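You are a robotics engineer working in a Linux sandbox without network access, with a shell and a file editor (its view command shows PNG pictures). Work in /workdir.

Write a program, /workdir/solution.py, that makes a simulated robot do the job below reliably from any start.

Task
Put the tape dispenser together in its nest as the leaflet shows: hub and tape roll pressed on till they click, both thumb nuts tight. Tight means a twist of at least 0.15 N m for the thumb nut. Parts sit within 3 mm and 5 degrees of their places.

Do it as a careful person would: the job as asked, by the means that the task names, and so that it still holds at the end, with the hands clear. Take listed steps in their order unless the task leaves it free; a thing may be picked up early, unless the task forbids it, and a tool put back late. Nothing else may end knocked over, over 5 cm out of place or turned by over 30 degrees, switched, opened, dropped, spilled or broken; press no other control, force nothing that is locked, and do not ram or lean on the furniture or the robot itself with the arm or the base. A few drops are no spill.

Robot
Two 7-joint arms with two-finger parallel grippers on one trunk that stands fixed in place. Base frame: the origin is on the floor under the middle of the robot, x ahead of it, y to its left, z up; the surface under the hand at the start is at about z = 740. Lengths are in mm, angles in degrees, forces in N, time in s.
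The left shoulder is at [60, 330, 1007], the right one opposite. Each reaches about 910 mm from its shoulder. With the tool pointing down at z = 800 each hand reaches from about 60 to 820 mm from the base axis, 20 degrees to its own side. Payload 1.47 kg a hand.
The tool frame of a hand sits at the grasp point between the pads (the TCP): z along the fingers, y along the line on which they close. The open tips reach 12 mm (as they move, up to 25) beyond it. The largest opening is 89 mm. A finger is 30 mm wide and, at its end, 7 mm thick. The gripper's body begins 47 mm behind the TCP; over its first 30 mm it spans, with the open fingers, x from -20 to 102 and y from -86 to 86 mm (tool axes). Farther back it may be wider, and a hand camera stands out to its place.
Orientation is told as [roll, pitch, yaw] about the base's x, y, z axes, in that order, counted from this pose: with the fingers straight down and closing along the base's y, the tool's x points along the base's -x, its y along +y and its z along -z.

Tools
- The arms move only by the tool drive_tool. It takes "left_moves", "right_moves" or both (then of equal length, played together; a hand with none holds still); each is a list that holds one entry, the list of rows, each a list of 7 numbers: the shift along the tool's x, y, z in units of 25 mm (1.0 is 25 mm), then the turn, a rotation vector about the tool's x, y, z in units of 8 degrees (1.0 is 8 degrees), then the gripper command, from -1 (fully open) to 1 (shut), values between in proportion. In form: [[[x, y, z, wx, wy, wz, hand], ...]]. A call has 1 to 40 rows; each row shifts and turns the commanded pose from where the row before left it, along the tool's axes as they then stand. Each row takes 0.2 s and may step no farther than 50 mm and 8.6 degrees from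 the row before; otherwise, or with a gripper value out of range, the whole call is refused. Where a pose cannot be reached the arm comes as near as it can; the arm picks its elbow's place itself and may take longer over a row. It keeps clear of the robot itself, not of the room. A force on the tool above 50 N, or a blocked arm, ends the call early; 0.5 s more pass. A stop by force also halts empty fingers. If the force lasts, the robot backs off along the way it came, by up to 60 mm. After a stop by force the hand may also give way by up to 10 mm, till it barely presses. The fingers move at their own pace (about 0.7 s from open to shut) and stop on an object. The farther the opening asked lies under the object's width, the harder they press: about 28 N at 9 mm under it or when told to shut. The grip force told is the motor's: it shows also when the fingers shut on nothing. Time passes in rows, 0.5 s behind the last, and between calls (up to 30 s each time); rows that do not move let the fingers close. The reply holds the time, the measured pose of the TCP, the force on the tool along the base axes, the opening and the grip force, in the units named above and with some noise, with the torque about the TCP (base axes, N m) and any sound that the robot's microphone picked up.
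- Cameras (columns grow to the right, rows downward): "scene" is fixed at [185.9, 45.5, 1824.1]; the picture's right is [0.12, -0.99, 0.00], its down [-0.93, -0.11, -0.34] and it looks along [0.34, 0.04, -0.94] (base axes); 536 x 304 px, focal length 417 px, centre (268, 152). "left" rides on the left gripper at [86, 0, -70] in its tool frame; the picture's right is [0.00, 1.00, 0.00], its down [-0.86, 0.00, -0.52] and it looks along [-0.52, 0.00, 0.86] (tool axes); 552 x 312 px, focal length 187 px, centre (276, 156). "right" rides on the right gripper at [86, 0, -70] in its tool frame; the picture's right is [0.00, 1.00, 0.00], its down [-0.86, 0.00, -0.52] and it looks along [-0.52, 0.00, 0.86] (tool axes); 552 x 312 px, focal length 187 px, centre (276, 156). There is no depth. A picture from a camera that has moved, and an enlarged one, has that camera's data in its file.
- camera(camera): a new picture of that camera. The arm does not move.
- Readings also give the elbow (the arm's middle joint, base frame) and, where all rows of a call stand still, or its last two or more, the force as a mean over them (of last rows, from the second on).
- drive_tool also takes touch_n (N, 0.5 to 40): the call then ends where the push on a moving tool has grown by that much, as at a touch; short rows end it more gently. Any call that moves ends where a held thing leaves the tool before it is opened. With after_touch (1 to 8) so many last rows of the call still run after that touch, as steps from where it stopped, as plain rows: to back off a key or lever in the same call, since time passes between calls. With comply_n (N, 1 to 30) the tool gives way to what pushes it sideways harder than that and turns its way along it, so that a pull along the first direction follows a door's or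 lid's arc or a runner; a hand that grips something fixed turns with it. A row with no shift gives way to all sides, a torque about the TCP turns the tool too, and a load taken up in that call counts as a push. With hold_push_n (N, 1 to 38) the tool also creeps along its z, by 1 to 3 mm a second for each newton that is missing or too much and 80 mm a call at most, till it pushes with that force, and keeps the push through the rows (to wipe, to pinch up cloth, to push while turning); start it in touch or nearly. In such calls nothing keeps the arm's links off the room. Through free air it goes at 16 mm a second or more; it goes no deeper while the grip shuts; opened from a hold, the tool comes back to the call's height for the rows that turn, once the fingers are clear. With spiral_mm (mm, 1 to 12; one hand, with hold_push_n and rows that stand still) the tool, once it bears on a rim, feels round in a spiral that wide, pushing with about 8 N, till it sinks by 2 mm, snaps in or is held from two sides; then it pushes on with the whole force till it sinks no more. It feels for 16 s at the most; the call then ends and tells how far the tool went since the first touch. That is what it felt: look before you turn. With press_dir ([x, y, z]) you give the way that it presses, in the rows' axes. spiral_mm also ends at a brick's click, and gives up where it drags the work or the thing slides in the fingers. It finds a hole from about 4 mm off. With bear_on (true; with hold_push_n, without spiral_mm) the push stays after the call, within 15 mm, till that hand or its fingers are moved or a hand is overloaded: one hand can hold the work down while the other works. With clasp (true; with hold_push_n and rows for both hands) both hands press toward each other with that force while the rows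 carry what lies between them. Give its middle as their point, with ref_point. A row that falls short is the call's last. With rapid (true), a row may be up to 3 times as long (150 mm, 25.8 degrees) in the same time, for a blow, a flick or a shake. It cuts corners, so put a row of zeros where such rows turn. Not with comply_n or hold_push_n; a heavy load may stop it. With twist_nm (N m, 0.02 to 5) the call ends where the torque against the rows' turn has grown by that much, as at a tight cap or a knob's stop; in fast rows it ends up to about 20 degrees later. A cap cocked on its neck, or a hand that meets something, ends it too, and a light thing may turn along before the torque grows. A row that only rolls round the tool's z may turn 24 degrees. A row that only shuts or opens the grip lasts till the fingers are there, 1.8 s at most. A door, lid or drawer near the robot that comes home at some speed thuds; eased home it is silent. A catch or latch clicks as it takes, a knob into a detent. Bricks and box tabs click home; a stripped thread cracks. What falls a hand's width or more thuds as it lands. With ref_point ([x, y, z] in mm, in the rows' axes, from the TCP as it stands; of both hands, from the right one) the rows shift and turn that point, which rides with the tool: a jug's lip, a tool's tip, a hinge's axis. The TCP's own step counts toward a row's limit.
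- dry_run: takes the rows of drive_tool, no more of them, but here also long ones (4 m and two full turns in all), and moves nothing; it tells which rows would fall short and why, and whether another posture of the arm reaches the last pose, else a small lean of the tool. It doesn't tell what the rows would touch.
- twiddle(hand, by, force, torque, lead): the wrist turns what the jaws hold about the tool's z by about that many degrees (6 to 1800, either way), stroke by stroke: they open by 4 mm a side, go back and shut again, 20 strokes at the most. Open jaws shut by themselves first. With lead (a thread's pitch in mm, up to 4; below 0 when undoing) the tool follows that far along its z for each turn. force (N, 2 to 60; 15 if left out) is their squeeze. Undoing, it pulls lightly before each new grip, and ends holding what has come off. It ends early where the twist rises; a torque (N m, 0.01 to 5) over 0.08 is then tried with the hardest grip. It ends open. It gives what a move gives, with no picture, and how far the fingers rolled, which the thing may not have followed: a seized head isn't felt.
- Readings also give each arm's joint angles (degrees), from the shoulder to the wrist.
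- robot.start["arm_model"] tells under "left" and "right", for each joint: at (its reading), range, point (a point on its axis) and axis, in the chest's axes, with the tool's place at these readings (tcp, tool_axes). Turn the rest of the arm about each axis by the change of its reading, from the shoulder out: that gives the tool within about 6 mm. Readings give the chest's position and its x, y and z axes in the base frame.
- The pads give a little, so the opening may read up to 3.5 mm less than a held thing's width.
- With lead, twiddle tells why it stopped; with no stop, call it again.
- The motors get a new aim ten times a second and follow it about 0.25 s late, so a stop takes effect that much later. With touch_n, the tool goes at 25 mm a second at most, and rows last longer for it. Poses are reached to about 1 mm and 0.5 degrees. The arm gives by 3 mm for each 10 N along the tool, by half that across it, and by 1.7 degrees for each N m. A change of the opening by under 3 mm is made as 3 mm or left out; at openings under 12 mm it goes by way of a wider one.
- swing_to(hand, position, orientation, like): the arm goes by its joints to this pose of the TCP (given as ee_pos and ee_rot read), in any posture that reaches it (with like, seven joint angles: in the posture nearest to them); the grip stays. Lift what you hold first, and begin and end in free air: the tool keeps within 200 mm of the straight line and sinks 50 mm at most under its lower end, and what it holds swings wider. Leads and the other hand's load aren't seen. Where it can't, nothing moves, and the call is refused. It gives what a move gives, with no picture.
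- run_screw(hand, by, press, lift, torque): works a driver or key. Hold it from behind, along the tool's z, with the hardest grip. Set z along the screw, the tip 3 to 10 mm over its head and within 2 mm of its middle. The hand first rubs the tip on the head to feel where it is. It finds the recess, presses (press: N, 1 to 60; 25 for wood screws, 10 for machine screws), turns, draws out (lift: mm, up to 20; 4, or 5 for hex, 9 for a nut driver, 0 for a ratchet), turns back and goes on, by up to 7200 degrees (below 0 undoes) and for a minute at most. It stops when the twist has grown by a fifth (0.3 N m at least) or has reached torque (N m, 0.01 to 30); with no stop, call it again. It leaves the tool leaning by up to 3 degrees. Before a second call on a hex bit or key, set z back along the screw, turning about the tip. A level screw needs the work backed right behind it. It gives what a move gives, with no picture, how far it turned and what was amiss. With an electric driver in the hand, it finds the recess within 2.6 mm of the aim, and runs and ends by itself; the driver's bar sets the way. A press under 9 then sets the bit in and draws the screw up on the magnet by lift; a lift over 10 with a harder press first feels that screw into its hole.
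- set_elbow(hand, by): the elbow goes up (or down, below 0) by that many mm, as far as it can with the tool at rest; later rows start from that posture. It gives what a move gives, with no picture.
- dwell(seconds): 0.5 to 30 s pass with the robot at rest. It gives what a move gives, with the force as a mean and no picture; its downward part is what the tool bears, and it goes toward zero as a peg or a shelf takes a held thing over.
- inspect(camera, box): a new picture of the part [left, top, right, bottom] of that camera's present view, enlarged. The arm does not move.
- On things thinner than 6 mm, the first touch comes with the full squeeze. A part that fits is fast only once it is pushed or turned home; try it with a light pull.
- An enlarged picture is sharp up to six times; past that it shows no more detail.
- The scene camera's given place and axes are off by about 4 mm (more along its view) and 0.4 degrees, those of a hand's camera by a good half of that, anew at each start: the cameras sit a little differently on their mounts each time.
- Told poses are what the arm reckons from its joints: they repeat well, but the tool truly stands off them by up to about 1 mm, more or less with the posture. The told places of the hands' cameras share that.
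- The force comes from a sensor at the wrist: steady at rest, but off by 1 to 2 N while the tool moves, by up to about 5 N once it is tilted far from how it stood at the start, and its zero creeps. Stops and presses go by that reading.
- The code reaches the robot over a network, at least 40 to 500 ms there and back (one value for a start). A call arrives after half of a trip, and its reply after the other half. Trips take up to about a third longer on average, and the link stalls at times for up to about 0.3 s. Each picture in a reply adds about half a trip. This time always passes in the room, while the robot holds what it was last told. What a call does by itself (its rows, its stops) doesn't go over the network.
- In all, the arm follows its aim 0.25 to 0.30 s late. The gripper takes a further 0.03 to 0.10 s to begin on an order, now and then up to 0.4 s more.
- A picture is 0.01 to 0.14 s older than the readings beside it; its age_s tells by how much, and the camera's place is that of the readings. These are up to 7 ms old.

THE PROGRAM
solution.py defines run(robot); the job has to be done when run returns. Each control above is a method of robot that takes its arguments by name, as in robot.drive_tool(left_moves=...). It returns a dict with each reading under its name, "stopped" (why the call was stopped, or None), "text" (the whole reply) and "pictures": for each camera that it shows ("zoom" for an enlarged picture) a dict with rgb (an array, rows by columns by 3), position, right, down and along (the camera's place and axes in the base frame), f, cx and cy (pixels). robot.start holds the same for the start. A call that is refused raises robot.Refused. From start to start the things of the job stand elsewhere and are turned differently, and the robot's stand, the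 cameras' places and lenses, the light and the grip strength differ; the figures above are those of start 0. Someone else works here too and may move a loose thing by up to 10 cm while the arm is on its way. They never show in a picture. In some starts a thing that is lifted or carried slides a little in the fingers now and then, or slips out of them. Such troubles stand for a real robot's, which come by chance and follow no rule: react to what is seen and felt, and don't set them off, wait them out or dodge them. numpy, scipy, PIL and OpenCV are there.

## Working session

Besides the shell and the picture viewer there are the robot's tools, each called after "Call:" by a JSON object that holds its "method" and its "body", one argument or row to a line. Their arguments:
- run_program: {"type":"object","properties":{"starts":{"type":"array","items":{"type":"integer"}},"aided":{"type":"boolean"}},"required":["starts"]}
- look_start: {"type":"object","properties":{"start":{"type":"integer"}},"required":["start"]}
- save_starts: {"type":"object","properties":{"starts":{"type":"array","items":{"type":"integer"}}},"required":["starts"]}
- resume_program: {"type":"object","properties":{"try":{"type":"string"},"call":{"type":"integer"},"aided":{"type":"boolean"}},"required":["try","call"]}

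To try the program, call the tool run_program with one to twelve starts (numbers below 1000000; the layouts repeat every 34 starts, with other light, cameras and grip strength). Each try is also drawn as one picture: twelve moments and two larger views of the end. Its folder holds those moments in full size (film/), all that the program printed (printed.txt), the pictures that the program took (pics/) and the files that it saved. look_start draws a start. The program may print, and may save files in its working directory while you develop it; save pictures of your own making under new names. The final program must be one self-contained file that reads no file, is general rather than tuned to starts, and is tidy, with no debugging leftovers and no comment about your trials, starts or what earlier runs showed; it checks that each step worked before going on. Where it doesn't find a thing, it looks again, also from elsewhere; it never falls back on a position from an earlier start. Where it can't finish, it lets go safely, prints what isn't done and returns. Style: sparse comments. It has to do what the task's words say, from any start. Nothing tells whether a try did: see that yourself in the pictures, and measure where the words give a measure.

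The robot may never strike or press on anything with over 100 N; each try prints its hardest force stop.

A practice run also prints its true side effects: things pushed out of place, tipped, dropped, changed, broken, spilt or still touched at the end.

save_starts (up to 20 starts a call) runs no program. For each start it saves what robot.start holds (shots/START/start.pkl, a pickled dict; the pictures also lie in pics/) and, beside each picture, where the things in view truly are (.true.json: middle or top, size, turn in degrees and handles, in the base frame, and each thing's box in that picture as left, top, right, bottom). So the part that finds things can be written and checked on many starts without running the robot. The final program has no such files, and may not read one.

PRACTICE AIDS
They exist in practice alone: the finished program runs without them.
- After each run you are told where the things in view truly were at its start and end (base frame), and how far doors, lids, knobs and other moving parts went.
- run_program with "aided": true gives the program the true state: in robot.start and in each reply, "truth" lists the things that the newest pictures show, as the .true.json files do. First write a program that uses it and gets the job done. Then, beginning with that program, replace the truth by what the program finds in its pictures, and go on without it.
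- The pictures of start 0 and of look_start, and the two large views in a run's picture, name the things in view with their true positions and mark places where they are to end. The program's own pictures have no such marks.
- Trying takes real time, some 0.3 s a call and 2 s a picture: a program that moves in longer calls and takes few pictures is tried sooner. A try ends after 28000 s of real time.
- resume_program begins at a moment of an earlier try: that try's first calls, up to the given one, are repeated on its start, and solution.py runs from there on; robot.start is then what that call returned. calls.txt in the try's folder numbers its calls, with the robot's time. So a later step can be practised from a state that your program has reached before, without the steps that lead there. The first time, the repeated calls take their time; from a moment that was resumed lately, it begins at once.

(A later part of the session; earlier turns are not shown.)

```bash
cd /workdir && for r in 068 071 072 073 074 076 081 082 085 086 087 090 091 101 105; do echo "== $r"; cat runs/${r}_start180/printed.txt | cut -c1-420; done; tail -n 12 runs/087_start180/solution.py; cat dev/body_swap.py | head -30
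```

```text
== 068
165(3,15) 827.7 [631.1, 57.9, 841.3] ['fingers rolled: 151.0', 'strokes: 3', 'stopped: the twist at the wrist rose to the torque asked for']
181(4,15) 840.4 [631.0, 57.1, 840.8] ['fingers rolled: 10.0', 'strokes: 2', 'stopped: the twist at the wrist rose to the torque asked for']
220(4,15) 860.8 [631.0, 58.1, 840.9] ['fingers rolled: 200.0', 'strokes: 2']
232(5,15) 880.2 [631.3, 57.5, 840.5] ['fingers rolled: 200.0', 'strokes: 2']
240(5,15) 908.6 [630.9, 57.7, 840.3] ['fingers rolled: 200.0', 'strokes: 3']
== 071
-1:-9 -2:-6 -3:-10 -4:-11 -5:-12 -6:-9 -7:-9 -8:-7 -9:-12 -10:-9 -11:-9 -12:-11 -13:-8 -14:-7 -15:-10 -16:-8
-19:-7 -20:-13 -21:-10 -22:-10 -23:-13 -24:-12 -25:-15 -26:-11 -27:-12 -28:-9 -29:-13 -29:-10 -31:-12 -32:-11 -33:-10 -34:-14
-31:11 -29:11 -27:12 -25:12 -23:13 -21:14 -19:18 -17:17 -15:16 -13:17 -11:17 -9:16
-9:16 -8:16 -7:19 -6:16 -5:17 -4:18 -3:20 -1:22 0:21 1:30 1:37 1:44
1:29 1:26 1:30 1:30 1:28 1:25 1:29 1:28 1:25 1:33 1:37 1:42
== 072
-168.0 819.0 04 | -48.0 819.0 04 | 72.0 819.0 03 | -168.0 819.0 03 | 
2019:01(1,0) 2082:01(-2,-1) 2145:01(1,-1) 2172:02!(-14,0) 2172:02!(-7,-1) 2173:02(23,-1) 2173:02(22,0) 2172:02!(-9,0) 
== 073
119(2,15):-1
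127(3,15):2 135(3,15):4 143(2,15):0 151(2,15):1
lift 1 [ 0.5 -0.8 -1.5] [('disp', 0, 789.0), ('side', 2, 816.0)]
lift 2 [ 0.3 -0.6 -1.3] [('disp', 0, 790.0), ('side', 2, 817.0)]
lift 3 [ 0.1 -0.5 -3.6] [('disp', 0, 791.0), ('side', 2, 818.0)]
156(3,15):7 162(3,15):7 168(2,15):3 174(2,15):3 180(2,15):8 186(2,15):6 192(2,15):7 198(2,15):9
== 074
1(4,15):33 1(4,16):32 1(4,16):27 1(4,16):19 1(4,16):18 1(2,16):36
1(4,15):34 1(4,15):32 1(4,16):27 1(4,15):20 1(4,16):20 1(4,16):36
-1(4,15):-21 -2(4,15):-20 -3(4,15):-20 -6(3,15):-2 -10(4,15):-3 -12(4,15):-3 -16(4,15):-1 -19(4,15):-2 -21(4,15):-2 -24(4,15):-3
-22(4,15):7 -18(4,15):8 -12(4,15):6 -7(4,15):7 -1(4,16):8 3(3,15):5 9(4,16):11 15(2,15):9
== 076
2379(5,15):-22 2379(5,16):-19 2379(5,16):-12 2379(5,16):-16 2378(5,16):-28 2378(5,16):-24 2378(5,16):-21 2378(5,16):-17 2378(5,15):-12 2377(5,15):-26
2377(5,16):-27 2377(5,16):-21 2376(5,16):-16 2377(5,16):-13 2376(5,16):-23 2376(5,16):-24 2376(5,16):-23 2376(5,16):-15 2376(5,15):-6 2375(5,15):-14
== 081
2295(2,15):5 2309(2,15):12
2309(2,15):25 2329(2,15):4
2344(2,15):5 2359(2,15):8
2371(2,15):8 2390(2,15):7
2398(2,15):28 2398(2,15):12
2398(2,15):30 2398(2,15):14
2398(2,15):30 2398(2,15):12
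2398(2,15):30 2398(2,15):12
2398(2,15):31 2398(2,15):14
2398(2,15):30 2398(2,15):11
== 082
2397(2,15):-13 2397(2,15):-13 2397(2,15):-11 2397(2,15):-9 2397(2,15):-17 2394(2,15):-5 2392(2,15):-1 2389(2,15):-3 2386(2,15):-3 2383(2,15):-3
2386(2,15):8 2390(2,15):8 2395(2,15):9 2398(2,15):32 2398(2,15):28 2398(2,15):26 2398(2,15):20 2398(2,15):11
2398(2,15):17 2398(2,15):14 2398(2,15):17 2398(2,15):30 2398(2,15):30 2398(2,15):22 2398(2,15):21 2398(2,15):15
== 085
2353(2,15):-19 2353(2,15):-22 2352(2,15):-24 2352(2,15):-22 2352(2,15):-19 2352(2,15):-17 2352(2,15):-16 2352(2,15):-14
2370(2,15):9 2389(2,15):10
2399(2,15):29 2399(2,15):14
2399(2,15):29 2399(2,15):14
2399(2,15):31 2399(2,15):13
2399(2,15):28 2399(2,15):17
2399(2,15):30 2399(2,15):13
2398(2,15):-14 2398(2,15):-11 2398(2,15):-9 2398(2,15):-12 2398(2,15):-20 2397(2,15):-22 2397(2,15):-24 2397(2,15):-26
== 086
1900(1,16):2
1990(1,16):-2
2020(1,16):-2
2049(1,16):-1
2079(2,16):-2
2109(2,16):-1
2139(3,16):-3
2169(3,16):-2
2199(3,16):-2
2229(4,17):-2
2259(4,17):5
2286(4,17):8
== 087
2141(2,15):1
2153(2,15):-16 2135(3,16):-4
2149(3,15):12 2163(2,15):1 2166(3,15):13
2166(3,16):19 2166(3,16):30 2166(3,16):13
2166(3,16):21 2166(3,16):30 2166(3,16):13
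2176(4,15):2
2147(3,15):-3 2129(4,15):-1
2143(4,15):2 2157(3,15):4 2170(3,15):7
2184(3,15):7 2198(3,15):7 2212(3,15):10
2223(3,16):14 2236(3,16):14 2249(2,16):18
2252(2,15):12 2264(2,16):17 2269(2,16):16
== 090
2120(2,16):0
2250(4,17):0
2180(4,16):3
2110(4,16):3
2119(3,16):-1 2128(3,16):0 2137(3,16):-1
2146(3,16):0 2155(4,16):0 2164(4,16):-2
2173(4,16):0 2182(4,16):-2 2192(4,16):-1
2201(3,16):-2 2210(3,16):1 2219(4,16):1
2228(4,17):1 2237(4,17):2 2246(4,17):2
== 091
2110(0,-54):0
2120(0,-54):0 2130(0,-54):1 2140(0,-54):6 2150(0,-54):11 2160(0,-54):15 2161(0,-54):35
2161(0,-54):25 2161(0,-54):11 2161(0,-54):28 2161(0,-54):22 2161(0,-54):12 2161(0,-54):36
== 101
2026(1,16):-1
2070(1,16):-1
2080(1,16):1 2090(1,16):2 2100(1,16):0 2110(1,16):0
2118(1,16):-1 2126(1,16):0 2134(1,16):0 2142(2,16):-1
2148(2,16):1 2154(2,16):2 2160(2,16):0 2166(2,16):-1 2171(2,15):22 2171(2,15):16
2171(2,15):19 2171(2,15):12 2171(2,15):26
== 105
2026(1,16)
poke [-1.3 -0.6  4. ] 1.3 d0/8 s1/36 -> d0/8 s2/36
2026(2,16)
2070(1,16):-2
2115(1,16):-2
2123(1,16):0 2131(2,16):1 2139(2,16):0 2147(2,16):1 2155(2,16):0 2163(2,16):2 2171(2,15):5
2157(1,15):-20 2143(2,16):3 2129(2,16):2 2115(1,16):-2
2123(1,16):-2 2131(1,16):-1 2139(2,16):2 2147(2,16):0 2155(2,16):2 2163(2,16):0 2171(2,15):5
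2157(1,15):-19 2143(2,16):2 2129(2,16):2 2115(1,16):3
2123(1,16):-1 2130(1,16):-1 2139(2,16):0 2147(2,16):2 2154(2,16):2 2163(2,16):-1 2170(2,15):4
        arm.move(job.aloft(T)); arm.lower(T)
    L, R = job.arms
    R.asked_gap = 27
    first = raised(R.tool, 3); R.move(first)
    st.update(s=2016, arm=R, first=first); truth()
    turn_by(1, 125); b = st['s']; a = 2172
    for k in range(2):
        at(R, A, -45, a); turn_by(2, -18); st['first'] = st['first'] @ flat_pose(0, 0, 0, -40); R.move(st['first'])
        for _ in range(3 + k): turn_by(3, 14)
        a = st['s']
        if k == 0:
            at(R, B, -20, b); turn_by(1, 35)
    a, b = job.parts[-2:]
    for t, p in zip((b, a), ((599, -257), (748, -317.6))):
        t.pose, t.fitted = flat_pose(*p, 740, 0), False
    job.things[1].pose = flat_pose(708.6, -126.5, 740, 90)
    job.leaflet = apply(flat_pose(815, 20, 740, 0), LEAFLET)
    play = Arm.play
    st = {}
    def play2(self, poses, **k):
        r = play(self, poses, **k)
        if 'twist_nm' in k:
            t = robot.camera(camera=self.side).get('truth') or []
            n = min((x for x in t if x['name'] == 'thumb nut'), key=lambda x: np.hypot(*(x['centre'][:2] - self.tool[:2, 3])))
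            pl = [(x['centre'][2], x['tilt'], x['foot_top_z']) for x in t if x['name'] == 'side plate']
            note('TRUE', n['yaw'], (st.get('y', 0) - n['yaw'] + 90) % 360 - 90, n['centre'][2], n['foot_top_z'], pl); st['y'] = n['yaw']
        return r
    Arm.play = play2
    for t in (b, a):
        job.persist(job.install, t)
    job.park()
```

```bash
cd /workdir && for r in 064 065 067 078 079 080 083 084 088 092 097 102 108 109 110 111 114; do echo "== $r"; cat runs/${r}_start180/printed.txt | cut -c1-330; done
```

```text
== 064
119(2,16):-1
149(3,16):-2 179(3,16):-1 209(3,16):-2
5 [-0.4 -0.4  5.4] 1.3 209(2,15) 
15 [-3.8 -3.2 15.3] 1.1 209(1,16) 
209(3,16)
217(3,16):-1 225(3,16):-2 233(4,16):0 241(4,17):1 249(4,17):4 257(4,17):3 265(4,17):4 273(4,17):6
== 065
119(2,16):-2
239(4,18):2
270(4,17):4 286(4,18):6
5 [-2.3 -1.4  5.1] 1.4 285(2,16) 
10 [-3.2 -2.3  9.6] 1.3 285(2,16) 
15 [-5.1 -2.5 15.3] 1.7 285(1,16) 
22 [-5.6 -3.1 21.9] 1.6 285(1,16) 
30 [-6.6 -3.3 29.5] 1.8 284(2,16) 
284(4,18)
292(4,17):12 299(4,17):9 307(4,17):11 310(4,17):11 312(4,17):11 313(4,17):10 314(4,17):12 316(4,17):13 318(4,17):13 320(4,17):13 321(4,17):13 322(4,17):14
323(4,17):14 326(4,17):16 327(4,18):16 328(4,18):14 328(4,18):13 330(4,18):16 331(4,18):16 331(4,18):14 331(4,18):15 332(4,18):19 333(4,18):15 333(4,17):14
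331(4,17):-4 330(4,17):-6 328(4,18):-4 325(4,18):-6 323(4,17):2
== 067
120(2,15):-4
140(3,15):2 160(3,15):5 171(4,15):7 186(4,15):7
push [ 1.2  1.3 -5.2] [-2.9 -1.  12.2] 186(2,15) turn [ 1.6  0.2 -4.1] [-2.5 -1.7 12. ] 22.9 False 211(1,16) 211(4,15):12 212(4,15):11
push [ 1.2  2.  -5.2] [-4.  -1.7 11.3] 212(1,15) turn [ 1.8  0.8 -4. ] [-3.3 -2.3 11.5] 23.1 False 236(1,16) 236(5,15):13 238(5,15):14
push [ 1.1  2.1 -5.3] [-4.2 -1.3 15. ] 237(1,15) turn [ 2.4  1.5 -4.1] [-3.2 -1.5 16. ] 23.1 False 260(1,16) 261(5,15):19 262(5,15):19
push [ 1.3  3.  -5.2] [-4.8 -1.1 15.6] 261(1,16) turn [ 1.8  2.2 -3.9] [-4.3 -2.1 15.6] 22.9 False 283(1,16) 285(5,15):22 285(5,15):1
push [ 1.4  2.5 -5.7] [-4.7 -1.1 15.4] 285(1,16) turn [ 2.2  1.7 -4.2] [-4.  -2.4 16.6] 22.4 False 306(1,16) 297(5,15):20 297(5,15):24
push [ 1.4  2.2 -5.6] [-3.8 -1.2 15.2] 296(1,16) turn [ 2.3  1.5 -4.1] [-3.  -2.1 14.9] 23.1 False 320(1,16) 319(4,15):37 319(4,15):30
push [ 1.2  2.7 -5.8] [-4.7 -0.9 15.1] 319(2,15) turn [ 2.3  1.6 -4.3] [-4.3 -2.5 15.6] 22.9 False 341(1,16) 340(4,15):24 340(5,15):19
push [ 0.9  3.  -6. ] [-5.2 -0.4 15.2] 340(2,15) turn [ 2.2  2.6 -4.2] [-4.4 -1.1 16.2] 23.1 False 358(2,17) 342(5,15):26 342(5,15):20
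== 078
2134(1,16)>2158(1,16) 0.07 5N | 2157(1,16)>2181(1,16) 0.0 5N | 2180(2,16)>2205(1,16) 0.09 6N | 2204(3,16)>2228(2,17) 0.06 5N | 2228(3,16)>2252(2,16) 0.07 4N | 2252(2,16)>2275(3,17) 0.05 5N | 2275(2,16)>2297(3,16) 0.07 4N | 
2303(4,17):17 2305(4,17):23 2305(4,17):13 2306(4,17):13 2306(4,17):8 2306(4,17):14
== 079
2126(2,15):-4
[2126(2,15) 9N dz -0.7] 2137(2,15) 0.05 10N | 2149(3,15) 0.08 10N | 2161(3,15) 0.09 10N | 2172(3,15) 0.14 10N | 2184(3,15) 0.08 10N | 2195(4,15) 0.13 9N | dz -1.3
2197(4,15):7 2199(4,15):10 2202(4,15):2 2206(4,15):8 2212(4,15):9 2218(4,15):11
== 080
2116(2,15):-2
-80 [9, 19, 14] True
False [-0.7 -0.1  0. ]
[-1.5  0.6  3.9] [-0.6  0.  -0.2] 2116(1,15)
[-2.2  0.8  5.7] [-0.6  0.  -0.3] 2116(1,15)
[-3.1  1.2  7.7] [-0.5  0.  -0.4] 2116(1,15)
2124(1,15):1 2131(1,15):-2 2139(1,15):0 2148(1,15):0 2155(2,15):0
2163(2,15):2 2171(2,15):2 2179(2,15):2 2187(2,15):0 2195(2,15):1
2203(2,15):4 2211(2,15):3 2219(2,15):2 2227(2,15):4 2235(2,15):3
2243(2,15):2 2251(2,15):2 2259(2,15):2 2267(2,15):4 2275(2,15):3
[-2.5  0.6  7.6]
2275(5,15):15 2275(5,15):19 2276(5,15):20 2278(5,15):18 2279(5,15):19 2280(5,15):19
2277(5,15):-7 2275(5,15):-5 2275(5,15):-5 2273(5,15):-3 2273(5,15):-3 2272(5,15):-4 2271(5,15):-4 2270(5,15):-5
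== 083
hold [-1.3 -0.5 20.5] [582.2 111.6 840.2] 2116(1,15)
2136(1,15):1 2156(1,15):-1
2175(1,15):1 2196(2,15):1
2216(2,15):3 2236(2,15):2
2256(2,15):-1 2273(2,15):4
2293(2,15):2 2309(2,15):11
2309(2,15):28 2328(2,15):6
2344(2,15):8 2354(2,15):25
== 084
hold [ 2.4 -5.7 13.5] [581.1 113.3 840.2] 2115(1,16)
hold [ 2.8 -5.1 13.4] [579.4 116.8 840.5] 2115(3,17)
2135(3,17):3 2155(3,17):3
2175(3,17):3 2195(2,17):7
2215(2,17):5 2235(1,17):6
2255(1,16):3 2272(1,16):9
2292(1,16):5 2307(1,16):12
2308(1,16):27 2327(1,16):9
2343(1,16):7 2353(1,16):30
== 088
2106(2,15):-2
True
12.1
-35 [12, 16, 13]
True [632.2  59.4 841.6]
2106(1,15)
hold [-0.3 -0.2 -3.4] [582.   89.9 842.8] 2106(2,17)
2115(2,17):1 2125(2,17):3 2135(2,17):1
2145(2,17):2 2155(2,17):3 2165(2,17):1
2175(2,17):0 2185(2,17):3 2195(2,17):2
2205(2,17):2 2215(2,17):2 2224(2,17):1
2234(2,16):4 2244(2,17):1 2254(2,17):4
== 092
1900(1,16):2
1810(1,16):3
1720(1,16):3
1720(1,16)
hold [ 0.2  0.1 -1.2] [582.9  89.4 842.3] 1720(1,17)
1735(1,17):-2 1750(1,17):-2
1765(1,17):-3 1780(1,17):-2
1795(1,17):-2 1810(1,17):-2
1825(1,17):-2 1840(1,17):-2
1855(1,17):1 1870(1,17):-2
1885(1,17):-4 1900(1,17):-2
1915(1,17):-2 1930(1,17):0
1945(1,17):-2 1960(1,17):-3
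1975(1,17):-2 1989(1,17):-1
2005(1,17):-2 2020(1,17):-2
2035(1,17):-1 2050(1,17):0
2065(1,17):-3 2080(1,17):-1
2095(1,17):-1 2110(1,17):-2
2125(1,17):0 2140(2,17):2
2155(2,17):1 2168(2,17):5
2183(2,17):4 2197(3,17):4
== 097
1950(1,16):4
False [0.2 0.1 0.5]
hold [ 0.7 -0.1  7.2] [605.8 110.3 837.4] 1950(0,16)
1962(0,16):-1 1974(0,16):0
1986(0,16):-1 1998(0,16):0
2010(0,16):-1 2022(0,16):-1
2034(0,16):-2 2046(0,16):-1
2058(0,16):-2 2070(0,16):0
2081(0,16):-1 2094(0,16):1
2106(0,16):2 2117(1,16):3
2129(1,16):2 2141(1,16):7
2153(2,16):3 2165(2,16):4
2176(2,16):8 2188(2,16):7
== 102
2116(2,15):-1
2116(2,15)>2134(2,15) 0.12 6N | 2133(2,15)>2149(2,15) 0.17 6N | 2148(2,15)>2164(2,15) 0.12 7N | 2164(2,15)>2180(2,15) 0.12 7N | 2179(2,15)>2194(2,15) 0.1 7N | 2193(2,15)>2208(2,15) 0.14 6N | 2209(4,15):14 2212(3,16):14 2214(4,15):11 2215(4,15):11
2212(4,15):-4 2209(4,16):-3 2207(4,15):-3
== 108
2127(3,16):4
at (-69, 4, 69.5) room 6 False [-0.2 -0.2  0.7]
hold [ 0.1 -0.1  7.1] [594.1  98.1 846.6] 2127(2,15)
2134(3,15):9 2140(3,15):15 2146(3,15):15
2146(3,15):8 2147(3,15):15
2132(3,15):-3
2119(2,15):2
hold [-1.2  0.5 25. ] [594.2  98.3 846.3] 2120(2,15)
2128(2,15):2 2134(3,15):9 2139(3,15):18
2143(3,15):15 2146(3,15):17
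2131(3,15):-6
2117(2,15):-2
2136(3,15):14
2144(3,15):17 2148(3,15):17 2152(3,15):17 2155(3,15):18
2161(3,15):26 2161(3,15):19 2161(3,15):12
2161(3,15):-11 2160(3,15):-22
2164(3,15):6 2168(3,15):8 2172(3,15):7
2170(3,15):-3 2167(4,16):-3 2163(4,16):-4 2161(3,15):-3
== 109
2127(3,16):4
2147(3,15):6 2168(3,15):7
poke [-4.2 -3.  10.7] 1.5 d1/9 s2/36 -> d0/8 s3/35
2171(3,15):8 2173(3,15):8
poke [-8.1 -5.7 24.5] 1.6 d2/10 s1/36 -> d0/8 s3/35
2174(4,15):8 2175(4,15):8
2176(4,15):8 2177(4,15):8 2179(4,15):8
2176(4,15):-2 2173(4,15):-2 2170(3,15):-2 2167(3,15):-5 2164(3,15):-3 2161(3,15):-3
== 110
2160(3,15)
2164(3,15):5 2168(3,15):7 2172(3,15):7
2173(4,15):7 2175(4,15):9 2178(4,15):8
2180(4,15):6 2184(4,15):7
2183(4,15):-3 2181(4,15):-4 2180(4,15):-1 2178(4,15):-2 2176(4,15):-2 2175(4,15):-1 2173(4,15):-2 2172(4,15):-1
2168(3,15):-4 2165(3,15):-3 2163(3,15):-2 2159(3,15):-3 2156(3,15):-2 2153(3,15):-3
== 111
2160(3,15)
2165(3,15):10/6
at (-69, 4, 69.5) room 6 False [ 0.2 -0.   0.7]
hold [-0.8  0.3  9.9] [595.   98.  846.7] 2165(3,15)
2167(3,15):29/25 2170(3,15):31/25 2172(3,15):35/30
hold [-0.3 -0.5 23.5] [595.   98.1 846.3] 2172(3,15)
2172(3,15):16/15 2173(3,15):28/23 2173(3,15):33/29
hold [-0.8  0.3 34.7] [594.9  98.4 846.1] 2173(3,15)
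2173(3,15):13/12 2173(3,15):28/22 2173(3,15):33/27
2174(4,15):11/7 2176(4,15):9/8 2178(4,16):18/10
2176(4,15):-12/-2 2175(4,15):-8/-4 2173(4,15):-5/-2 2171(3,15):-5/-3 2169(3,15):-4/-1 2167(3,15):-7/-3
== 114
2154(3,15)
2154(2,15)>2177(2,15) 0.06 7N | 2177(2,15)>2201(2,15) 0.06 7N | 2201(2,15)>2226(2,15) 0.07 8N | 
2225(2,15)>2253(2,15) 0.02 8N | 2245(7,20):-4/-5 2251(7,20):6/5 2244(7,21):-23/-21 2241(8,21):-24/-21 2237(8,21):-28/-23
2238(3,18)>2266(4,17) 0.18 5N | 2260(7,20):3/2 2266(7,20):11/9 2259(7,20):-20/-18 2254(7,21):-22/-19 2250(7,21):-18/-15
2248(3,18)>2267(4,17) 0.16 7N | 2263(4,18):4/4 2269(4,17):4/0 2261(5,18):6/5 2257(4,18):-4/-3 2253(4,18):-3/-1
2251(3,18)>2270(2,17) 0.13 6N | 2266(7,20):-19/-18 2270(6,20):1/-1 2263(7,20):-24/-21 2259(7,21):-22/-21 2255(7,21):-23/-20
2255(3,18)>2271(4,18) 0.09 7N | 2275(4,18):7/5 2281(4,18):0/1 2273(4,18):5/3 2269(4,18):-9/-6 2265(4,18):-13/-8
2266(3,18)>2293(4,17) 0.12 7N | 2289(4,18):-1/-3 2295(4,17):3/0 2287(4,18):-7/0 2283(4,18):-2/-1 2279(4,18):-4/-3
2278(3,18)>2297(2,17) 0.15 6N | 2289(6,20):6/5 2295(6,20):15/12 2287(6,20):-9/-7 2283(6,20):-11/-9 2279(6,20):-14/-8
[[751.0, 835.0], [808.0, 828.0]]
2171(4,18):1/0 2171(4,18):1/1 2171(4,18):0/0 2171(4,18):0/-1
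2170(4,18):1/1 2170(4,18):2/2 2170(4,18):1/1 2170(4,18):0/0
```

```bash
cd /workdir && for r in 075 077 089 095 096 107 113; do echo "== $r"; cat runs/${r}_start180/printed.txt | cut -c1-400; done; tail -n 16 runs/113_start180/solution.py; head -3 runs/113_start180/calls.txt; cat dev/tilt2.py; cat src/z_dev.py | head -50
```

```text
== 075
2380(5,15):-19 2380(5,15):-19 2379(5,16):-16 2379(5,16):-12 2379(5,15):-12 2379(5,16):-16
(0, 0, 1) [ 0.5 -1.  -1.2] d0/9 s3/36; (0, 0, 3) [ 0.3 -0.7 -3.5] d0/11 s3/38; 
2380(5,15):16 2380(5,15):8 2380(5,15):12
(0, 2, 0) [ 0.5 -2.2 -0.1] d0/9 s2/35; (0, 3, 0) [ 0.7 -3.4  0. ] d0/9 s2/35; (0, -2, 0) [0.4 2.7 0. ] d0/8 s2/35; (0, -3, 0) [ 0.9  3.3 -0.1] d0/9 s2/35; (2, 0, 0) [-2.  -0.9  0.3] d0/9 s2/35; (3, 0, 0) [-4.1 -0.6  1.2] d0/9 s2/35; (-2, 0, 0) [ 2.6 -1.4 -0.2] d0/9 s2/35; (-3, 0, 0) [ 3.9 -1.4 -0.2] d1/9 s2/36; (0, 0, 0, 0, 0, 3) [-2.  -1.5  0.3] d0/9 s2/35; (0, 0, 0, 0, 0, -3) [ 1.1 -1.7  0. ] d0
2381(5,15):14 2381(5,15):12 2381(5,15):15 2381(5,15):26
== 077
2146(3,16):-1 2158(3,16):-3 2170(4,16):-2 2182(4,16):-2 2194(4,16):0
(0, 0, 0) [-0.3 -0.5  0. ] d0/8 s2/36; (0, 0, 0, -2, 0, 0) [ 0.2  0.2 -0.4] d0/9 s0/36; (0, 0, -1, -3, 0, 0) [ 0.  -0.3  1.9] d0/9 s0/36; (0, 0, 0, -5, 0, 0) [-0.2  1.3  2. ] d2/10 s2/37; (0, 0, 1, -5, 0, 0) [ 0.5  0.3 -0.2] d2/10 s2/37; 
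2200(3,16):-2 2206(3,16):1 2212(3,16):0 2218(4,16):3 2224(4,16):3 2230(4,17):1
== 089
(0, 2, 0) [ 0.3 -2.3  0.4] d0/8 s1/36; 
2089(1,16):-1
2101(2,16):-2 2113(2,16):0 2125(3,16):0 2137(3,16):1 2149(4,16):-1 2161(4,16):0
2173(4,16):1 2185(4,16):0 2197(3,16):0 2209(3,16):-2 2221(4,16):2
2112(4,16):3
1990(3,16):2
(0, -2, 0) [-0.2  1.2  0.5] d0/8 s1/36; 
2090(1,16):1
2102(2,16):-1 2114(2,16):0 2126(3,16):-1 2138(3,16):-2 2150(3,16):-3 2162(4,16):-1
2174(4,16):1 2186(4,16):-2 2198(3,16):-1 2210(3,16):-1 2222(4,16):2
2112(4,16):4
1990(2,16):3
(2, 0, 0) [-3.6  0.1  1.5] d0/9 s0/36; 
2089(1,16):-1
2102(2,16):-2 2114(2,16):-2 2125(3,16):-3 2137(3,16):0 2149(3,16):-2 2161(3,16):-1
2173(4,16):0 2185(4,16):1 2197(3,16):-1 2209(3,16):4 2221(4,16):3
2112(4,16):3
1989(3,16):4
(-2, 0, 0) [ 0.7 -0.3 -0.9] d0/8 s1/36; 
2090(1,16):0
2103(2,16):-2 2115(2,16):0 2126(2,16):-1 2138(3,16):-1 2150(3,16):-1 2162(3,16):1
2174(4,16):1 2186(4,16):1 2198(3,16):0 2210(3,16):0 2222(4,17):2
2113(4,16):2
1989(4,16):3
== 095
250 the left arm was stopped: stopped in row 2 (left hand): the force on the tool changed by as much as was asked (hand on the other arm); the commanded pose now lies on the row's line, as far along as the tool got
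== 096
hold [-0.7  0.4 11.1] [582.5 111.4 840.4] 2116(1,15)
2132(1,15):-1 2148(1,15):0
2164(2,15):-2 2180(2,15):-2
2196(2,15):1 2211(2,15):2
2228(2,15):5 2244(2,15):4
2260(2,15):1 2275(2,15):2
2292(2,15):4 2308(2,15):4
2306(5,15)
== 107
2116(2,15):-2
at (-81, 15, 61) room 15 False [-0.4 -0.   0.1]
hold [-0.5 -0.4 11.9] [605.1 110.1 837.3] 2116(1,15)
2128(1,15):-1 2140(1,15):0
2148(1,15):-2 2156(1,15):1 2164(1,15):0
2172(2,15):0 2180(2,15):1 2188(2,15):1
2184(2,15):-1 2164(1,15):3
2141(1,15):3
2116(1,15):0
hold [-1.7  0.4 27.4] [605.1 109.9 836.5] 2117(1,15)
2129(1,15):3 2141(1,15):1
2149(1,15):2 2157(1,15):3 2165(1,15):6
2173(1,15):3 2181(1,15):3 2189(1,15):3
2185(1,15):-1 2165(1,15):3
2141(1,15):1
2117(1,16):0
at (-69, 4, 69.5) room 6 False [0.5 0.2 0.9]
hold [-1.3  0.2 10.6] [595.1  98.5 846.6] 2116(2,15)
2128(2,15):-2 2131(2,15):24
2130(2,15):12 2131(2,15):35 2131(2,15):28
2131(2,15):17 2131(2,15):39 2131(2,15):25
2129(2,15):-19 2128(2,15):-25
2128(2,15):-23
2128(2,15):-23
hold [-1.2  0.9 26.4] [594.7  98.5 846.6] 2129(2,15)
2130(2,15):18 2130(2,15):23
2130(2,15):13 2130(2,15):32 2130(2,15):25
2130(2,15):13 2131(2,15):32 2130(2,15):25
2130(2,15):-21 2129(2,15):-27
2129(2,15):-24
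2129(2,15):-25
== 113
frame -90/0x14
sleeve 113/0x14
roller 102/0x14
cover -93/0x14
plate -90/4x14
nut1 -169/0x14
nut0 -131/0x14
leaflet -90/0x14
frame -90/0x4
sleeve 113/0x4
roller 102/0x4
cover -93/0x4
plate -90/4x4
nut1 -169/0x4
nut0 -131/0x4
leaflet -90/0x4
            dyn = float([l for l in _LOG if '_moves' in l][-1].split('] [')[3].split(']')[0].split(',')[2])
            tq = robot.dwell(seconds=0.5)[arm.side + '_wrist_torque'][2]
            o.append('%s:%d/%d' % (truth(), round(100 * dyn), round(100 * tq)))
        arm.jaws(27); arm.play([first @ flat_pose(0, 0, 0, a) for a in steps(sum(seq) + 0.01, 0, 22)]); print(*o)
    from collections import Counter
    def watch(n, dt=0.5):
        seen = {}
        for _ in range(n):
            robot.dwell(seconds=dt)
            for x in robot.camera(camera='right')['truth']:
                k = x['name'].split()[-1] + (str(int(x['centre'][0] > 600)) if 'nut' in x['name'] else '')
                seen.setdefault(k, []).append('%d/%d' % (x['yaw'], x['tilt']))
        for k, v in seen.items():
            if k not in ('rest', 'hub', 'roll'): print(k, *[a + ('x%d' % c if c > 1 else '') for a, g in groupby(v) for c in [len(list(g))]])
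    job.let_go(R)
    watch(14); watch(4, 20)
1 2.2 s drive_tool
2 3.9 s drive_tool
3 7.6 s swing_to
from lib import *
import json,re
from PIL import Image
def views(run,base):
    log=open(f'/workdir/runs/{base}/log.txt').read()
    mounts={m[1]:np.array([float(x) for x in m[2].split()]) for m in re.finditer(r'# calibrated (\w+) \[(.*?)\]',log)}
    out=[]
    for f,side in zip(sorted(glob.glob(f'/workdir/runs/{run}*/pics/*zoom.png'))[-3:],('right','left','left')):
        p=json.load(open(f[:-3]+'json')); p['rgb']=np.array(Image.open(f).convert('RGB'))
        out.append(View(p,np.ones(3),mounts[side],[]))
    return out
def edge_z(v,P,z0,z1,sign):
    zs=np.arange(z0,z1,0.02); Q=np.c_[np.tile(P[:2],(len(zs),1)),zs]
    uv=v.project(Q).astype(np.float32)
    im=cv2.GaussianBlur(v.rgb.astype(np.float32),(7,1),2)
    c=cv2.remap(im,uv[None,:,0],uv[None,:,1],cv2.INTER_CUBIC)[0]
    b=(c[:,2]-c[:,0])/(c.sum(1)+30)
    from scipy.ndimage import gaussian_filter1d as g
    d=sign*g(b,5,order=1); return zs[np.argmax(d)]
F=flat_pose(590.2,15.2,752,-90)
O=PLATE_OUTLINE+PLATE_AT; n=np.array([-0.904,0.427]); a=np.array([0.427,0.904])

def col_edge(v,P,z0,z1):
    zs=np.arange(z0,z1,0.02); Q=np.c_[np.tile(P[:2],(len(zs),1)),zs]
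    uv=v.project(Q).astype(np.float32)
    im=cv2.GaussianBlur(v.rgb.astype(np.float32),(5,1),1.5)
    c=cv2.remap(im,uv[None,:,0],uv[None,:,1],cv2.INTER_CUBIC)[0]
    from scipy.ndimage import gaussian_filter1d as g
    return zs[np.argmax(g(c[:,0],5,order=1))]
for run in sys.argv[2:]:
    V=views(run,sys.argv[1]); out=[]
    for i,j,ts in ((0,1,(.1,.2,.3,.4,.5,.6,.7,.8)),(4,5,(.8,.85,.9,.95))):
        z=[];d=[]
        for t in ts:
            q=O[i]*(1-t)+O[j]*t; P=apply(F,(*q,0)); z.append(col_edge(V[0],P,809.5,816)); d.append((q-STUD_A)@n)
        out.append((np.array(d),np.array(z)))
    (d0,z0),(d1,z1)=out
    print(run,z0,z1,'roll %.2f'%np.degrees(np.arctan((z0.mean()-np.median(z1))/(d0.mean()-d1.mean()))))


import warnings; warnings.simplefilter("ignore")
import pickle as _pk, traceback as _tb, time as _time
_LOG, _NOTES, _TRUTH = [], [], {}
def _fmt(x):
    if isinstance(x, np.ndarray) and x.shape == (4, 4):
        return '<%.1f %.1f %.1f|%.1f %.1f %.1f>' % (*x[:3, 3], *Rotation.from_matrix(x[:3, :3]).as_euler('xyz', degrees=True))
    if isinstance(x, (np.ndarray, list, tuple)): return '[' + ' '.join(_fmt(y) for y in x) + ']'
    if isinstance(x, (float, np.floating)): return '%.2f' % x
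    return str(x)
_init = View.__init__
def _init2(self, picture, white, *a, **k):
    _init(self, picture, white, *a, **k); self.picture = {**picture, 'white': white}
View.__init__ = _init2
def note(*a, views=None, items=(), **k):
    _LOG.append('# ' + ' '.join(_fmt(x) for x in a) + (' @%d' % len(_NOTES) if views else ''))
    if views:
        _NOTES.append(dict(tag=a[0], views=[(v.picture, v.mount.copy(), [(T, s.source) for T, s in v.covers]) for v in views],
                           items=[(T, kind.name) for T, kind in items], **k))
class _Spy:
    def __init__(s, r): s.r, s.start, s.Refused, s.n = r, r.start, r.Refused, 0
    def __getattr__(s, name):
        def call(**k):
            s.n += 1
            if s.n > 2500: raise RuntimeError("too many calls")
            a = ' '.join('%s=%s' % (q, len(v[0]) if q.endswith('moves') else _fmt(v)) for q, v in k.items())
            try: r = getattr(s.r, name)(**k)
            except s.Refused as e:
                _LOG.append('%d %s %s REFUSED %s' % (s.n, name, a, e)); raise
            h = k.get('hand') or k.get('camera') or ('left' if 'left_moves' in k else 'right')
            keys = set(r)
            extra = [l for l in r['text'].splitlines() if not l.startswith(('left joints allow', 'right joints allow', 'left_', 'right_', 't:', 'chest', 'truth', 'stops so far'))]
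            extra = ['TOUCH' if 'changed by as much as was asked' in l else l for l in extra]
            _LOG.append('%d %s %s -> t=%s %s | %s' % (s.n, name, a, r.get('t'), ' '.join(str(r.get(h + '_' + q)).replace(' ', '') for q in ('ee_pos', 'ee_rot', 'contact_force', 'wrist_torque', 'finger_gap', 'joint angles')) if name not in ('inspect', 'camera') else '', ' / '.join(extra) if name not in ('inspect', 'camera') else ''))
            for t in r.get('truth') or []:
                key = (t['name'], tuple(t['centre']), t['tilt'], t['yaw'])
                if key not in _TRUTH:
                    _TRUTH[key] = 1; _LOG.append('  truth %s %s tilt %s yaw %s' % key)
            return r
        return call
_run = run
def run(robot):
    t0 = _time.process_time()
    try: _run(_Spy(robot))
    except Exception:
        _LOG.append(_tb.format_exc()); print(_LOG[-1][-500:])
    _LOG.append('# cpu %.0f' % (_time.process_time() - t0))
    open('log.txt', 'w').write('\n'.join(_LOG) + '\n'); _pk.dump(_NOTES, open('notes.pkl', 'wb'))
```

```bash
cd /workdir && ls runs/086_start180/pics | grep zoom | tail -30 | tr '\n' ' '; echo; cat dev/side.py | head -40; cat dev/strip.py | head -20; ls -lt dev | head -20
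```

```text
441_zoom.json 441_zoom.png 448_zoom.json 448_zoom.png 456_zoom.json 456_zoom.png 463_zoom.json 463_zoom.png 470_zoom.json 470_zoom.png 477_zoom.json 477_zoom.png 484_zoom.json 484_zoom.png 492_zoom.json 492_zoom.png 499_zoom.json 499_zoom.png 506_zoom.json 506_zoom.png 513_zoom.json 513_zoom.png 520_zoom.json 520_zoom.png 
import glob,sys,numpy as np
from PIL import Image
rows=[]
for r in sys.argv[1:]:
    fs=sorted(glob.glob(f'/workdir/runs/{r}*/pics/*zoom.png'))[-3:]
    rows.append(np.hstack([np.array(Image.open(f).convert('RGB').rotate(180))[:230] for f in fs]))
a=np.vstack(rows)/255.
Image.fromarray((a**0.7*255).astype('uint8')).save('/workdir/dev/a.png')
import glob,sys,numpy as np
from PIL import Image
n=int(sys.argv[2])
fs=sorted(glob.glob(f'/workdir/runs/{sys.argv[1]}*/pics/*zoom.png'))[-n:]
ims=[np.array(Image.open(f).convert('RGB').rotate(180).crop((176,96,376,216)).resize((500,300),Image.BICUBIC)) for f in fs]
while len(ims)%3: ims.append(0*ims[0])
a=np.vstack([np.hstack(ims[i:i+3]) for i in range(0,len(ims),3)])/255.
Image.fromarray((a**0.7*255).astype('uint8')).save('/workdir/dev/a.png')
total 14060
-rw-r--r-- 1 agent agent 1081798 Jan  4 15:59 a.png
-rw-r--r-- 1 agent agent    2336 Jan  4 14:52 head_w.py
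-rw-r--r-- 1 agent agent     840 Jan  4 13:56 ramp.py
-rw-r--r-- 1 agent agent    1413 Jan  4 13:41 lp.py
-rw-r--r-- 1 agent agent  872426 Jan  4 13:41 b.png
-rw-r--r-- 1 agent agent    1796 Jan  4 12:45 head_z.py
-rw-r--r-- 1 agent agent     963 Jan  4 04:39 two3.py
-rw-r--r-- 1 agent agent    1429 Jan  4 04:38 two2.py
-rw-r--r-- 1 agent agent     427 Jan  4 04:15 sv.py
-rw-r--r-- 1 agent agent     764 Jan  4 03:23 edge.py
-rw-r--r-- 1 agent agent     450 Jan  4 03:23 strip.py
-rw-r--r-- 1 agent agent    4814 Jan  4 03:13 head_y.py
-rw-r--r-- 1 agent agent    1538 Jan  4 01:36 two.py
-rw-r--r-- 1 agent agent     789 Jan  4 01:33 body_lift.py
-rw-r--r-- 1 agent agent    1661 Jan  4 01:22 head_t.py
-rw-r--r-- 1 agent agent    1193 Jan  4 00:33 body_b.py
-rw-r--r-- 1 agent agent    1088 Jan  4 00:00 head_x.py
-rw-r--r-- 1 agent agent    1128 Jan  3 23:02 tail_true.py
-rw-r--r-- 1 agent agent    1307 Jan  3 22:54 tail_noplate.py
```

```bash
cd /workdir/dev && cat edge.py; cat ramp.py; python strip.py 086 12
```

```text
import glob,sys,numpy as np
from PIL import Image
n=int(sys.argv[2])
fs=sorted(glob.glob(f'/workdir/runs/{sys.argv[1]}*/pics/*zoom.png'))[-n:]
def edge(a,x0,x1,y0,y1,ch):
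    p=(a[y0:y1,x0:x1]@np.array(ch,float)).mean(1); lo,hi=p[:2].mean(),p[-2:].mean()
    return y1-np.clip((p-lo)/(hi-lo),0,1).sum()
for th,f in zip((1900,1990,2020,2049,2079,2109,2139,2169,2199,2229,2259,2286),fs):
    a=np.array(Image.open(f).convert('RGB').rotate(180)).astype(float)
    k=23/108.5
    nut=edge(a,222,232,141,158,(1,1,1)); wall=edge(a,305,312,173,188,(1,0,-1))
    tip=edge(a,230,235,157,174,(-1,0,1)); far=edge(a,365,375,150,168,(-1,0,1))
    print(th,'nut %.2f  thread %.2f'%((wall-nut)*k,(wall-nut)*k+(th-2160)/360),'plate tip %.2f far %.2f'%((wall-tip)*k,(wall-far)*k))
import glob,re,numpy as np
rows=[]
for f in sorted(glob.glob('/workdir/runs/0[346][1278]_*/log.txt')):
    L=open(f).read().splitlines(); seq=[];cur=[]
    for i,l in enumerate(L):
        if l.startswith('# stroke'):
            p=l.split(); th=float(p[2]); free=p[4]=='True'
            m=re.findall(r'\[([^\]]*)\]',L[i-1])
            if len(m)<4: continue
            tq=float(m[3].split(',')[2])
            if cur and th<cur[-1][0]-500: seq.append(cur); cur=[]
            cur.append((th,free,tq))
    if cur: seq.append(cur)
    if len(seq)>=2:
        o=[]
        for s in (seq[0],seq[-1]):
            k=next((i for i,x in enumerate(s) if not x[1]),len(s)-1)
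            o.append(' '.join('%d%s%d'%(x[0],':' if x[1] else '!',round(100*x[2])) for x in s[k-1:k+2])+' ..%d'%s[-1][0])
        print(f.split('/')[3][9:],' | '.join(o))
```

View /workdir/dev/a.png

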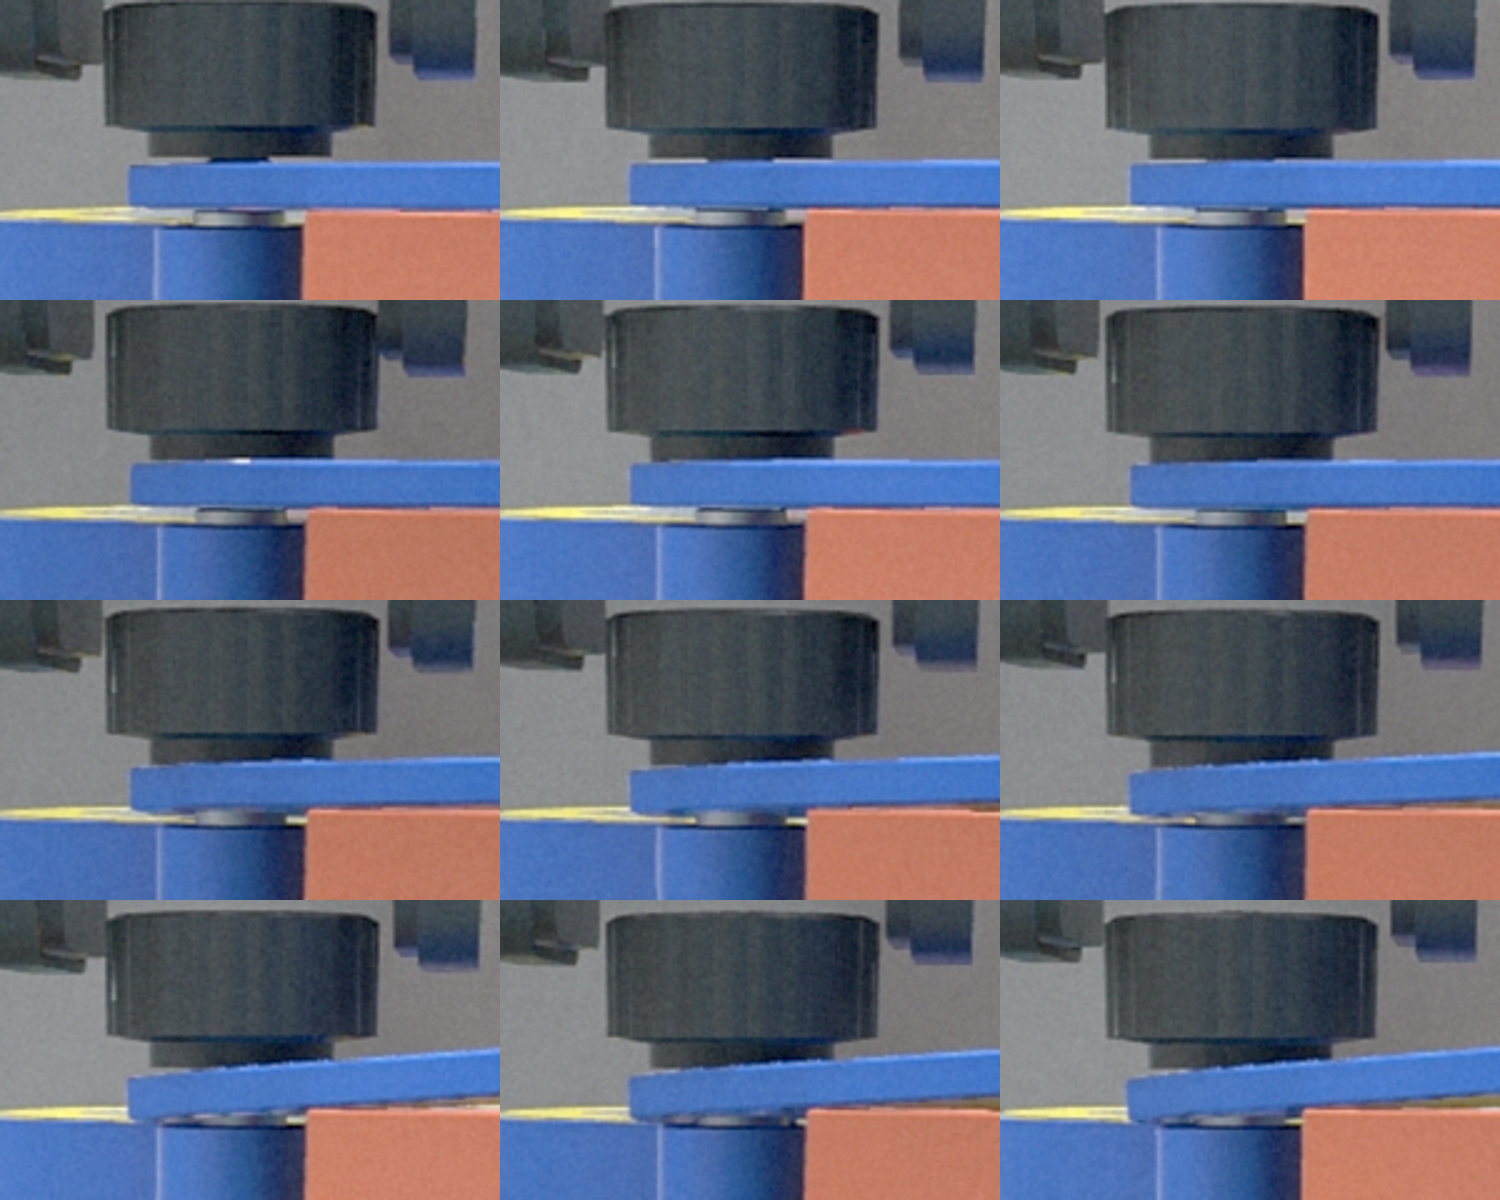

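```bash
cd /workdir/dev && python edge.py 086 12; python ramp.py | tail -40; cat ../runs/103_start180/printed.txt | cut -c1-300; cat ../runs/104_start180/printed.txt | cut -c1-300; cat ../runs/093_start180/printed.txt
```

```text
1900 nut 6.73  thread 6.01 plate tip 3.55 far 4.02
1990 nut 6.46  thread 5.99 plate tip 3.56 far 4.06
2020 nut 6.44  thread 6.05 plate tip 3.54 far 4.04
2049 nut 6.27  thread 5.96 plate tip 3.51 far 3.97
2079 nut 6.25  thread 6.02 plate tip 3.54 far 3.98
2109 nut 6.21  thread 6.07 plate tip 3.46 far 4.06
2139 nut 6.01  thread 5.95 plate tip 3.24 far 4.25
2169 nut 5.95  thread 5.97 plate tip 3.03 far 4.45
2199 nut 5.86  thread 5.97 plate tip 2.80 far 4.62
2229 nut 5.80  thread 5.99 plate tip 2.47 far 4.93
2259 nut 5.72  thread 5.99 plate tip 2.57 far 4.85
2286 nut 5.50  thread 5.85 plate tip 2.27 far 4.98
144 1655:0 1692!-1 1706:3 ..2212 | 1869:0 1958!-6 1972:0 ..2177
145 2148:-2 2183!-3 2195!-3 ..2221 | 2015:1 2146!-5 2159:7 ..2188
146 2143:-2 2168!-16 2182:14 ..2209 | 2014:0 2144!-7 2158:8 ..2186
147 1948:1 1996!-1 2010:3 ..2208 | 1868:0 1938!-4 1951:2 ..2193
148 2143:0 2176!-18 2189:27 ..2216 | 2017:3 2036!-2 2050:3 ..2198
149 1742:1 1779!-1 1794:3 ..2223 | 1874:0 1923!-5 1937:1 ..2186
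150 2144:2 2187!-16 2200:28 ..2228 | 2010:1 2091!0 2105:5 ..2207
151 2156:1 2172!-2 2186:13 ..2214 | 2015:-3 2155!-3 2168:4 ..2197
152 1893:-1 1937!-4 1951:-1 ..2211 | 2016:4 2148!-4 2162:13 ..2189
153 1801:-2 1840!-4 1854:2 ..2204 | 2016:-1 2153!-6 2167:10 ..2194
154 2159:0 2195!-4 2208:32 ..2235 | 2018:4 2149!-4 2163:12 ..2191
155 1799:-3 1836!-1 1850:2 ..2184 | 2019:-1 2147!-5 2160:5 ..2189
156 1860:0 1899!-4 1913:1 ..2213 | 2018:-1 2146!-7 2160:8 ..2188
157 1690:2 1730!-4 1744:2 ..2215 | 1871:1 1944!-4 1958:1 ..2181
158 1821:2 1860!-5 1874:1 ..2209 | 2011:3 2084!-4 2098:1 ..2196
160 2161:2 2167!-17 2180:18 ..2206 | 1873:-1 2010!-2 2024:4 ..2205
161 1858:-3 1892!-6 1906:-1 ..2223 | 1726:-4 1863!-4 1876:-1 ..2177
162 2140:3 2165!-19 2178:23 ..2205 | 1870:-3 1932!-6 1946:1 ..2196
163 2160:4 2174!0 2187:15 ..2214 | 2012:2 2155!-2 2168:17 ..2196
164 2115:-3 2179!-6 2188!-4 ..2209 | 2014:3 2141!-4 2155:8 ..2184
165 2171:0 2186!-4 2200:20 ..2227 | 2015:1 2155!-4 2169:10 ..2197
166 2178:-1 2191!-19 2204:23 ..2231 | 2011:-4 2136!-8 2150:11 ..2178
167 2180:2 2192!-5 2206:19 ..2233 | 1727:-3 1801!-5 1815:0 ..2194
168 1803:-2 1840!-4 1854:2 ..2222 | 2018:0 2045!-4 2059:1 ..2198
169 2161:1 2184!-20 2196:28 ..2222 | 1873:2 2009!-5 2023:0 ..2200
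170 2016:0 2060!-5 2073:-1 ..2178 | 1868:-3 1949!-5 1963:1 ..2181
171 1820:-2 1868!-2 1882:3 ..2201 | 1727:-1 1848!-2 1861:2 ..2194
172 1887:2 1929!-3 1943:-1 ..2261 | 2016:2 2135!-7 2148:15 ..2176
173 1537:-1 1574!-1 1604:0 ..2200 | 2015:1 2155!-6 2171!-3 ..2212
174 2144:-1 2176!-20 2178!-12 ..2195 | 2013:0 2155!-6 2163!-5 ..2206
175 1830:-3 1868!-9 1898:1 ..2212 | 2160:-1 2166!-9 2168!-5 ..2209
176 2146:-2 2175!-12 2175!-4 ..2206 | 1722:0 1811!-4 1841:1 ..2208
177 1762:3 1798!-3 1827:1 ..2185 | 2012:1 2142!-2 2151!-3 ..2193
178 2145:-1 2188!-17 2190!-10 ..2230 | 2011:3 2130!-4 2160:10 ..2214
179 2162:0 2176!-3 2178!-6 ..2219 | 2016:1 2158!0 2166!-2 ..2207
180 2140:2 2166!-3 2171!-8 ..2212 | 2016:1 2152!-1 2181!-3 ..2223
181 2146:3 2191!-20 2192!-10 ..2232 | 2015:3 2141!4 2159!-1 ..2200
182 1887:-3 1926!-4 1956:1 ..2211 | 2011:1 2052!-2 2082:0 ..2215
183 1760:-3 1800!-3 1829:0 ..2210 | 1868:-3 1912!-5 1941:0 ..2198
184 1832:3 1872!-7 1901:1 ..2217 | 2013:-1 2147!-7 2169!-3 ..2211
2119(2,16):-1
2119(2,16)
hold [0.1 0.2 2.3] [582.2  87.8 840.7] 2119(5,16)
2129(4,16):-1 2139(4,16):-2 2149(4,16):0
2157(4,16):1 2165(4,16):3 2173(4,16):2
hold [0.1 0.9 2.8] [581.7  87.4 840.7] 2173(4,16)
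2165(4,16):-3 2157(4,16):1 2150(4,16):1
2142(4,16):2 2133(4,16):2 2125(4,16):0
2133(4,16):0 2141(4,16):-3 2149(4,16):-2
2157(4,16):0 2165(4,16):0 2173(4,16):2
hold [-0.2 -0.1  2.4] [583.2  87.8 841.9] 2173(3,17)
2165(3,17):0 2157(3,16):0 2149(3,16):1
2141(3,16):-1 2133(3,16):2 2125(3,16):1
2133(3,16):-3 2141(3,16):-2 2149(3,16):1
2157(3,16):1 2165(3,16):-1 2173(3,16):0
2 0 hold [-1.6 -1.8  6.7] [582.1  89.  840.5] 2119(4,15)
d0/8 s4/35 2132(4,15):-3 2143(3,15):-3 2155(4,15):-1
2 0 hold [ 0.  -0.6 14. ] [581.9  88.8 840.3] 2155(4,15)
d0/8 s4/35 2143(4,15):2
2149(3,15):0 2155(4,15):0
2.5 -1.5 hold [ 0.3 -0.5 14. ] [581.   88.9 839.6] 2155(4,15)
d0/8 s4/35 2143(4,15):1
2149(4,15):0 2155(4,15):1
1.5 3 hold [ 0.   0.  -0.2] [584.2  88.5 843.1] 2155(4,18)
d0/8 s4/38 2143(4,18):1
2149(3,18):0 2155(3,18):-2
1.5 4.5 hold [-0.1  0.   1.6] [584.7  88.  843.8] 2155(4,18)
d0/8 s4/38 2143(4,18):2
2149(4,18):0 2155(4,18):-3
0 4 hold [-0.1 -0.2 -1.2] [585.   88.4 843.4] 2156(4,18)
d0/9 s4/38 2144(4,18):0
2150(4,18):1 2156(4,18):2
4 4 hold [ 0.1 -0.6 -1.5] [583.7  87.2 843.7] 2154(5,18)
d0/9 s5/38 2142(5,18):-3
2148(5,18):0 2154(4,18):2
-2 3 hold [ 0.2 -0.3 -1.6] [585.4  90.7 843.2] 2154(3,18)
d2/11 s3/38 2143(3,18):-3
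2148(3,18):4 2154(2,18):4
2 7 hold [-0.3  0.  -0.9] [586.4  87.  846.8] 2154(6,21)
d1/10 s6/41 2142(6,20):-1
2148(5,20):1 2154(5,20):3
(0, 0, -1, 0, 0, 0) [-0.9 -0.9  1.9] [ 0.2  -0.21  0.  ] d0/9 s3/37 2203(3,17):4 2209(3,17):4 2214(3,17):5
(0, 0, -2, -2, 0, 0) [-0.1 -0.   2.9] [ 0.29 -0.19  0.05] d1/10 s2/37 2219(3,17):7 2225(3,17):7 2231(3,17):8
(0, 0, -3, -4, 0, 0) [ 0.4 -0.1  4.8] [ 0.32 -0.19  0.02] d1/9 s3/37 2232(3,17):7 2234(3,17):9 2240(3,17):11
(0, 0, -5, -4, 0, 0) [-1.1 -2.4  7.8] [ 0.15 -0.23  0.06] d0/9 s3/37 2240(3,17):9 2241(3,17):8 2242(3,17):8
(0, 0, -5, -6, 0, 0) [-0.5 -1.6  8.2] [ 0.28 -0.22  0.07] d1/9 s3/37 2242(4,17):0 2242(4,17):-1 2242(3,17):1
(0, 0, -1, 0, 0, 0) [-1.2 -1.2 -3.1] [ 0.02 -0.04  0.04] d1/10 s4/39 2240(4,19):-3 2239(4,19):-5 2239(4,19):-3 2238(4,19):-6 2237(4,19):-7
```

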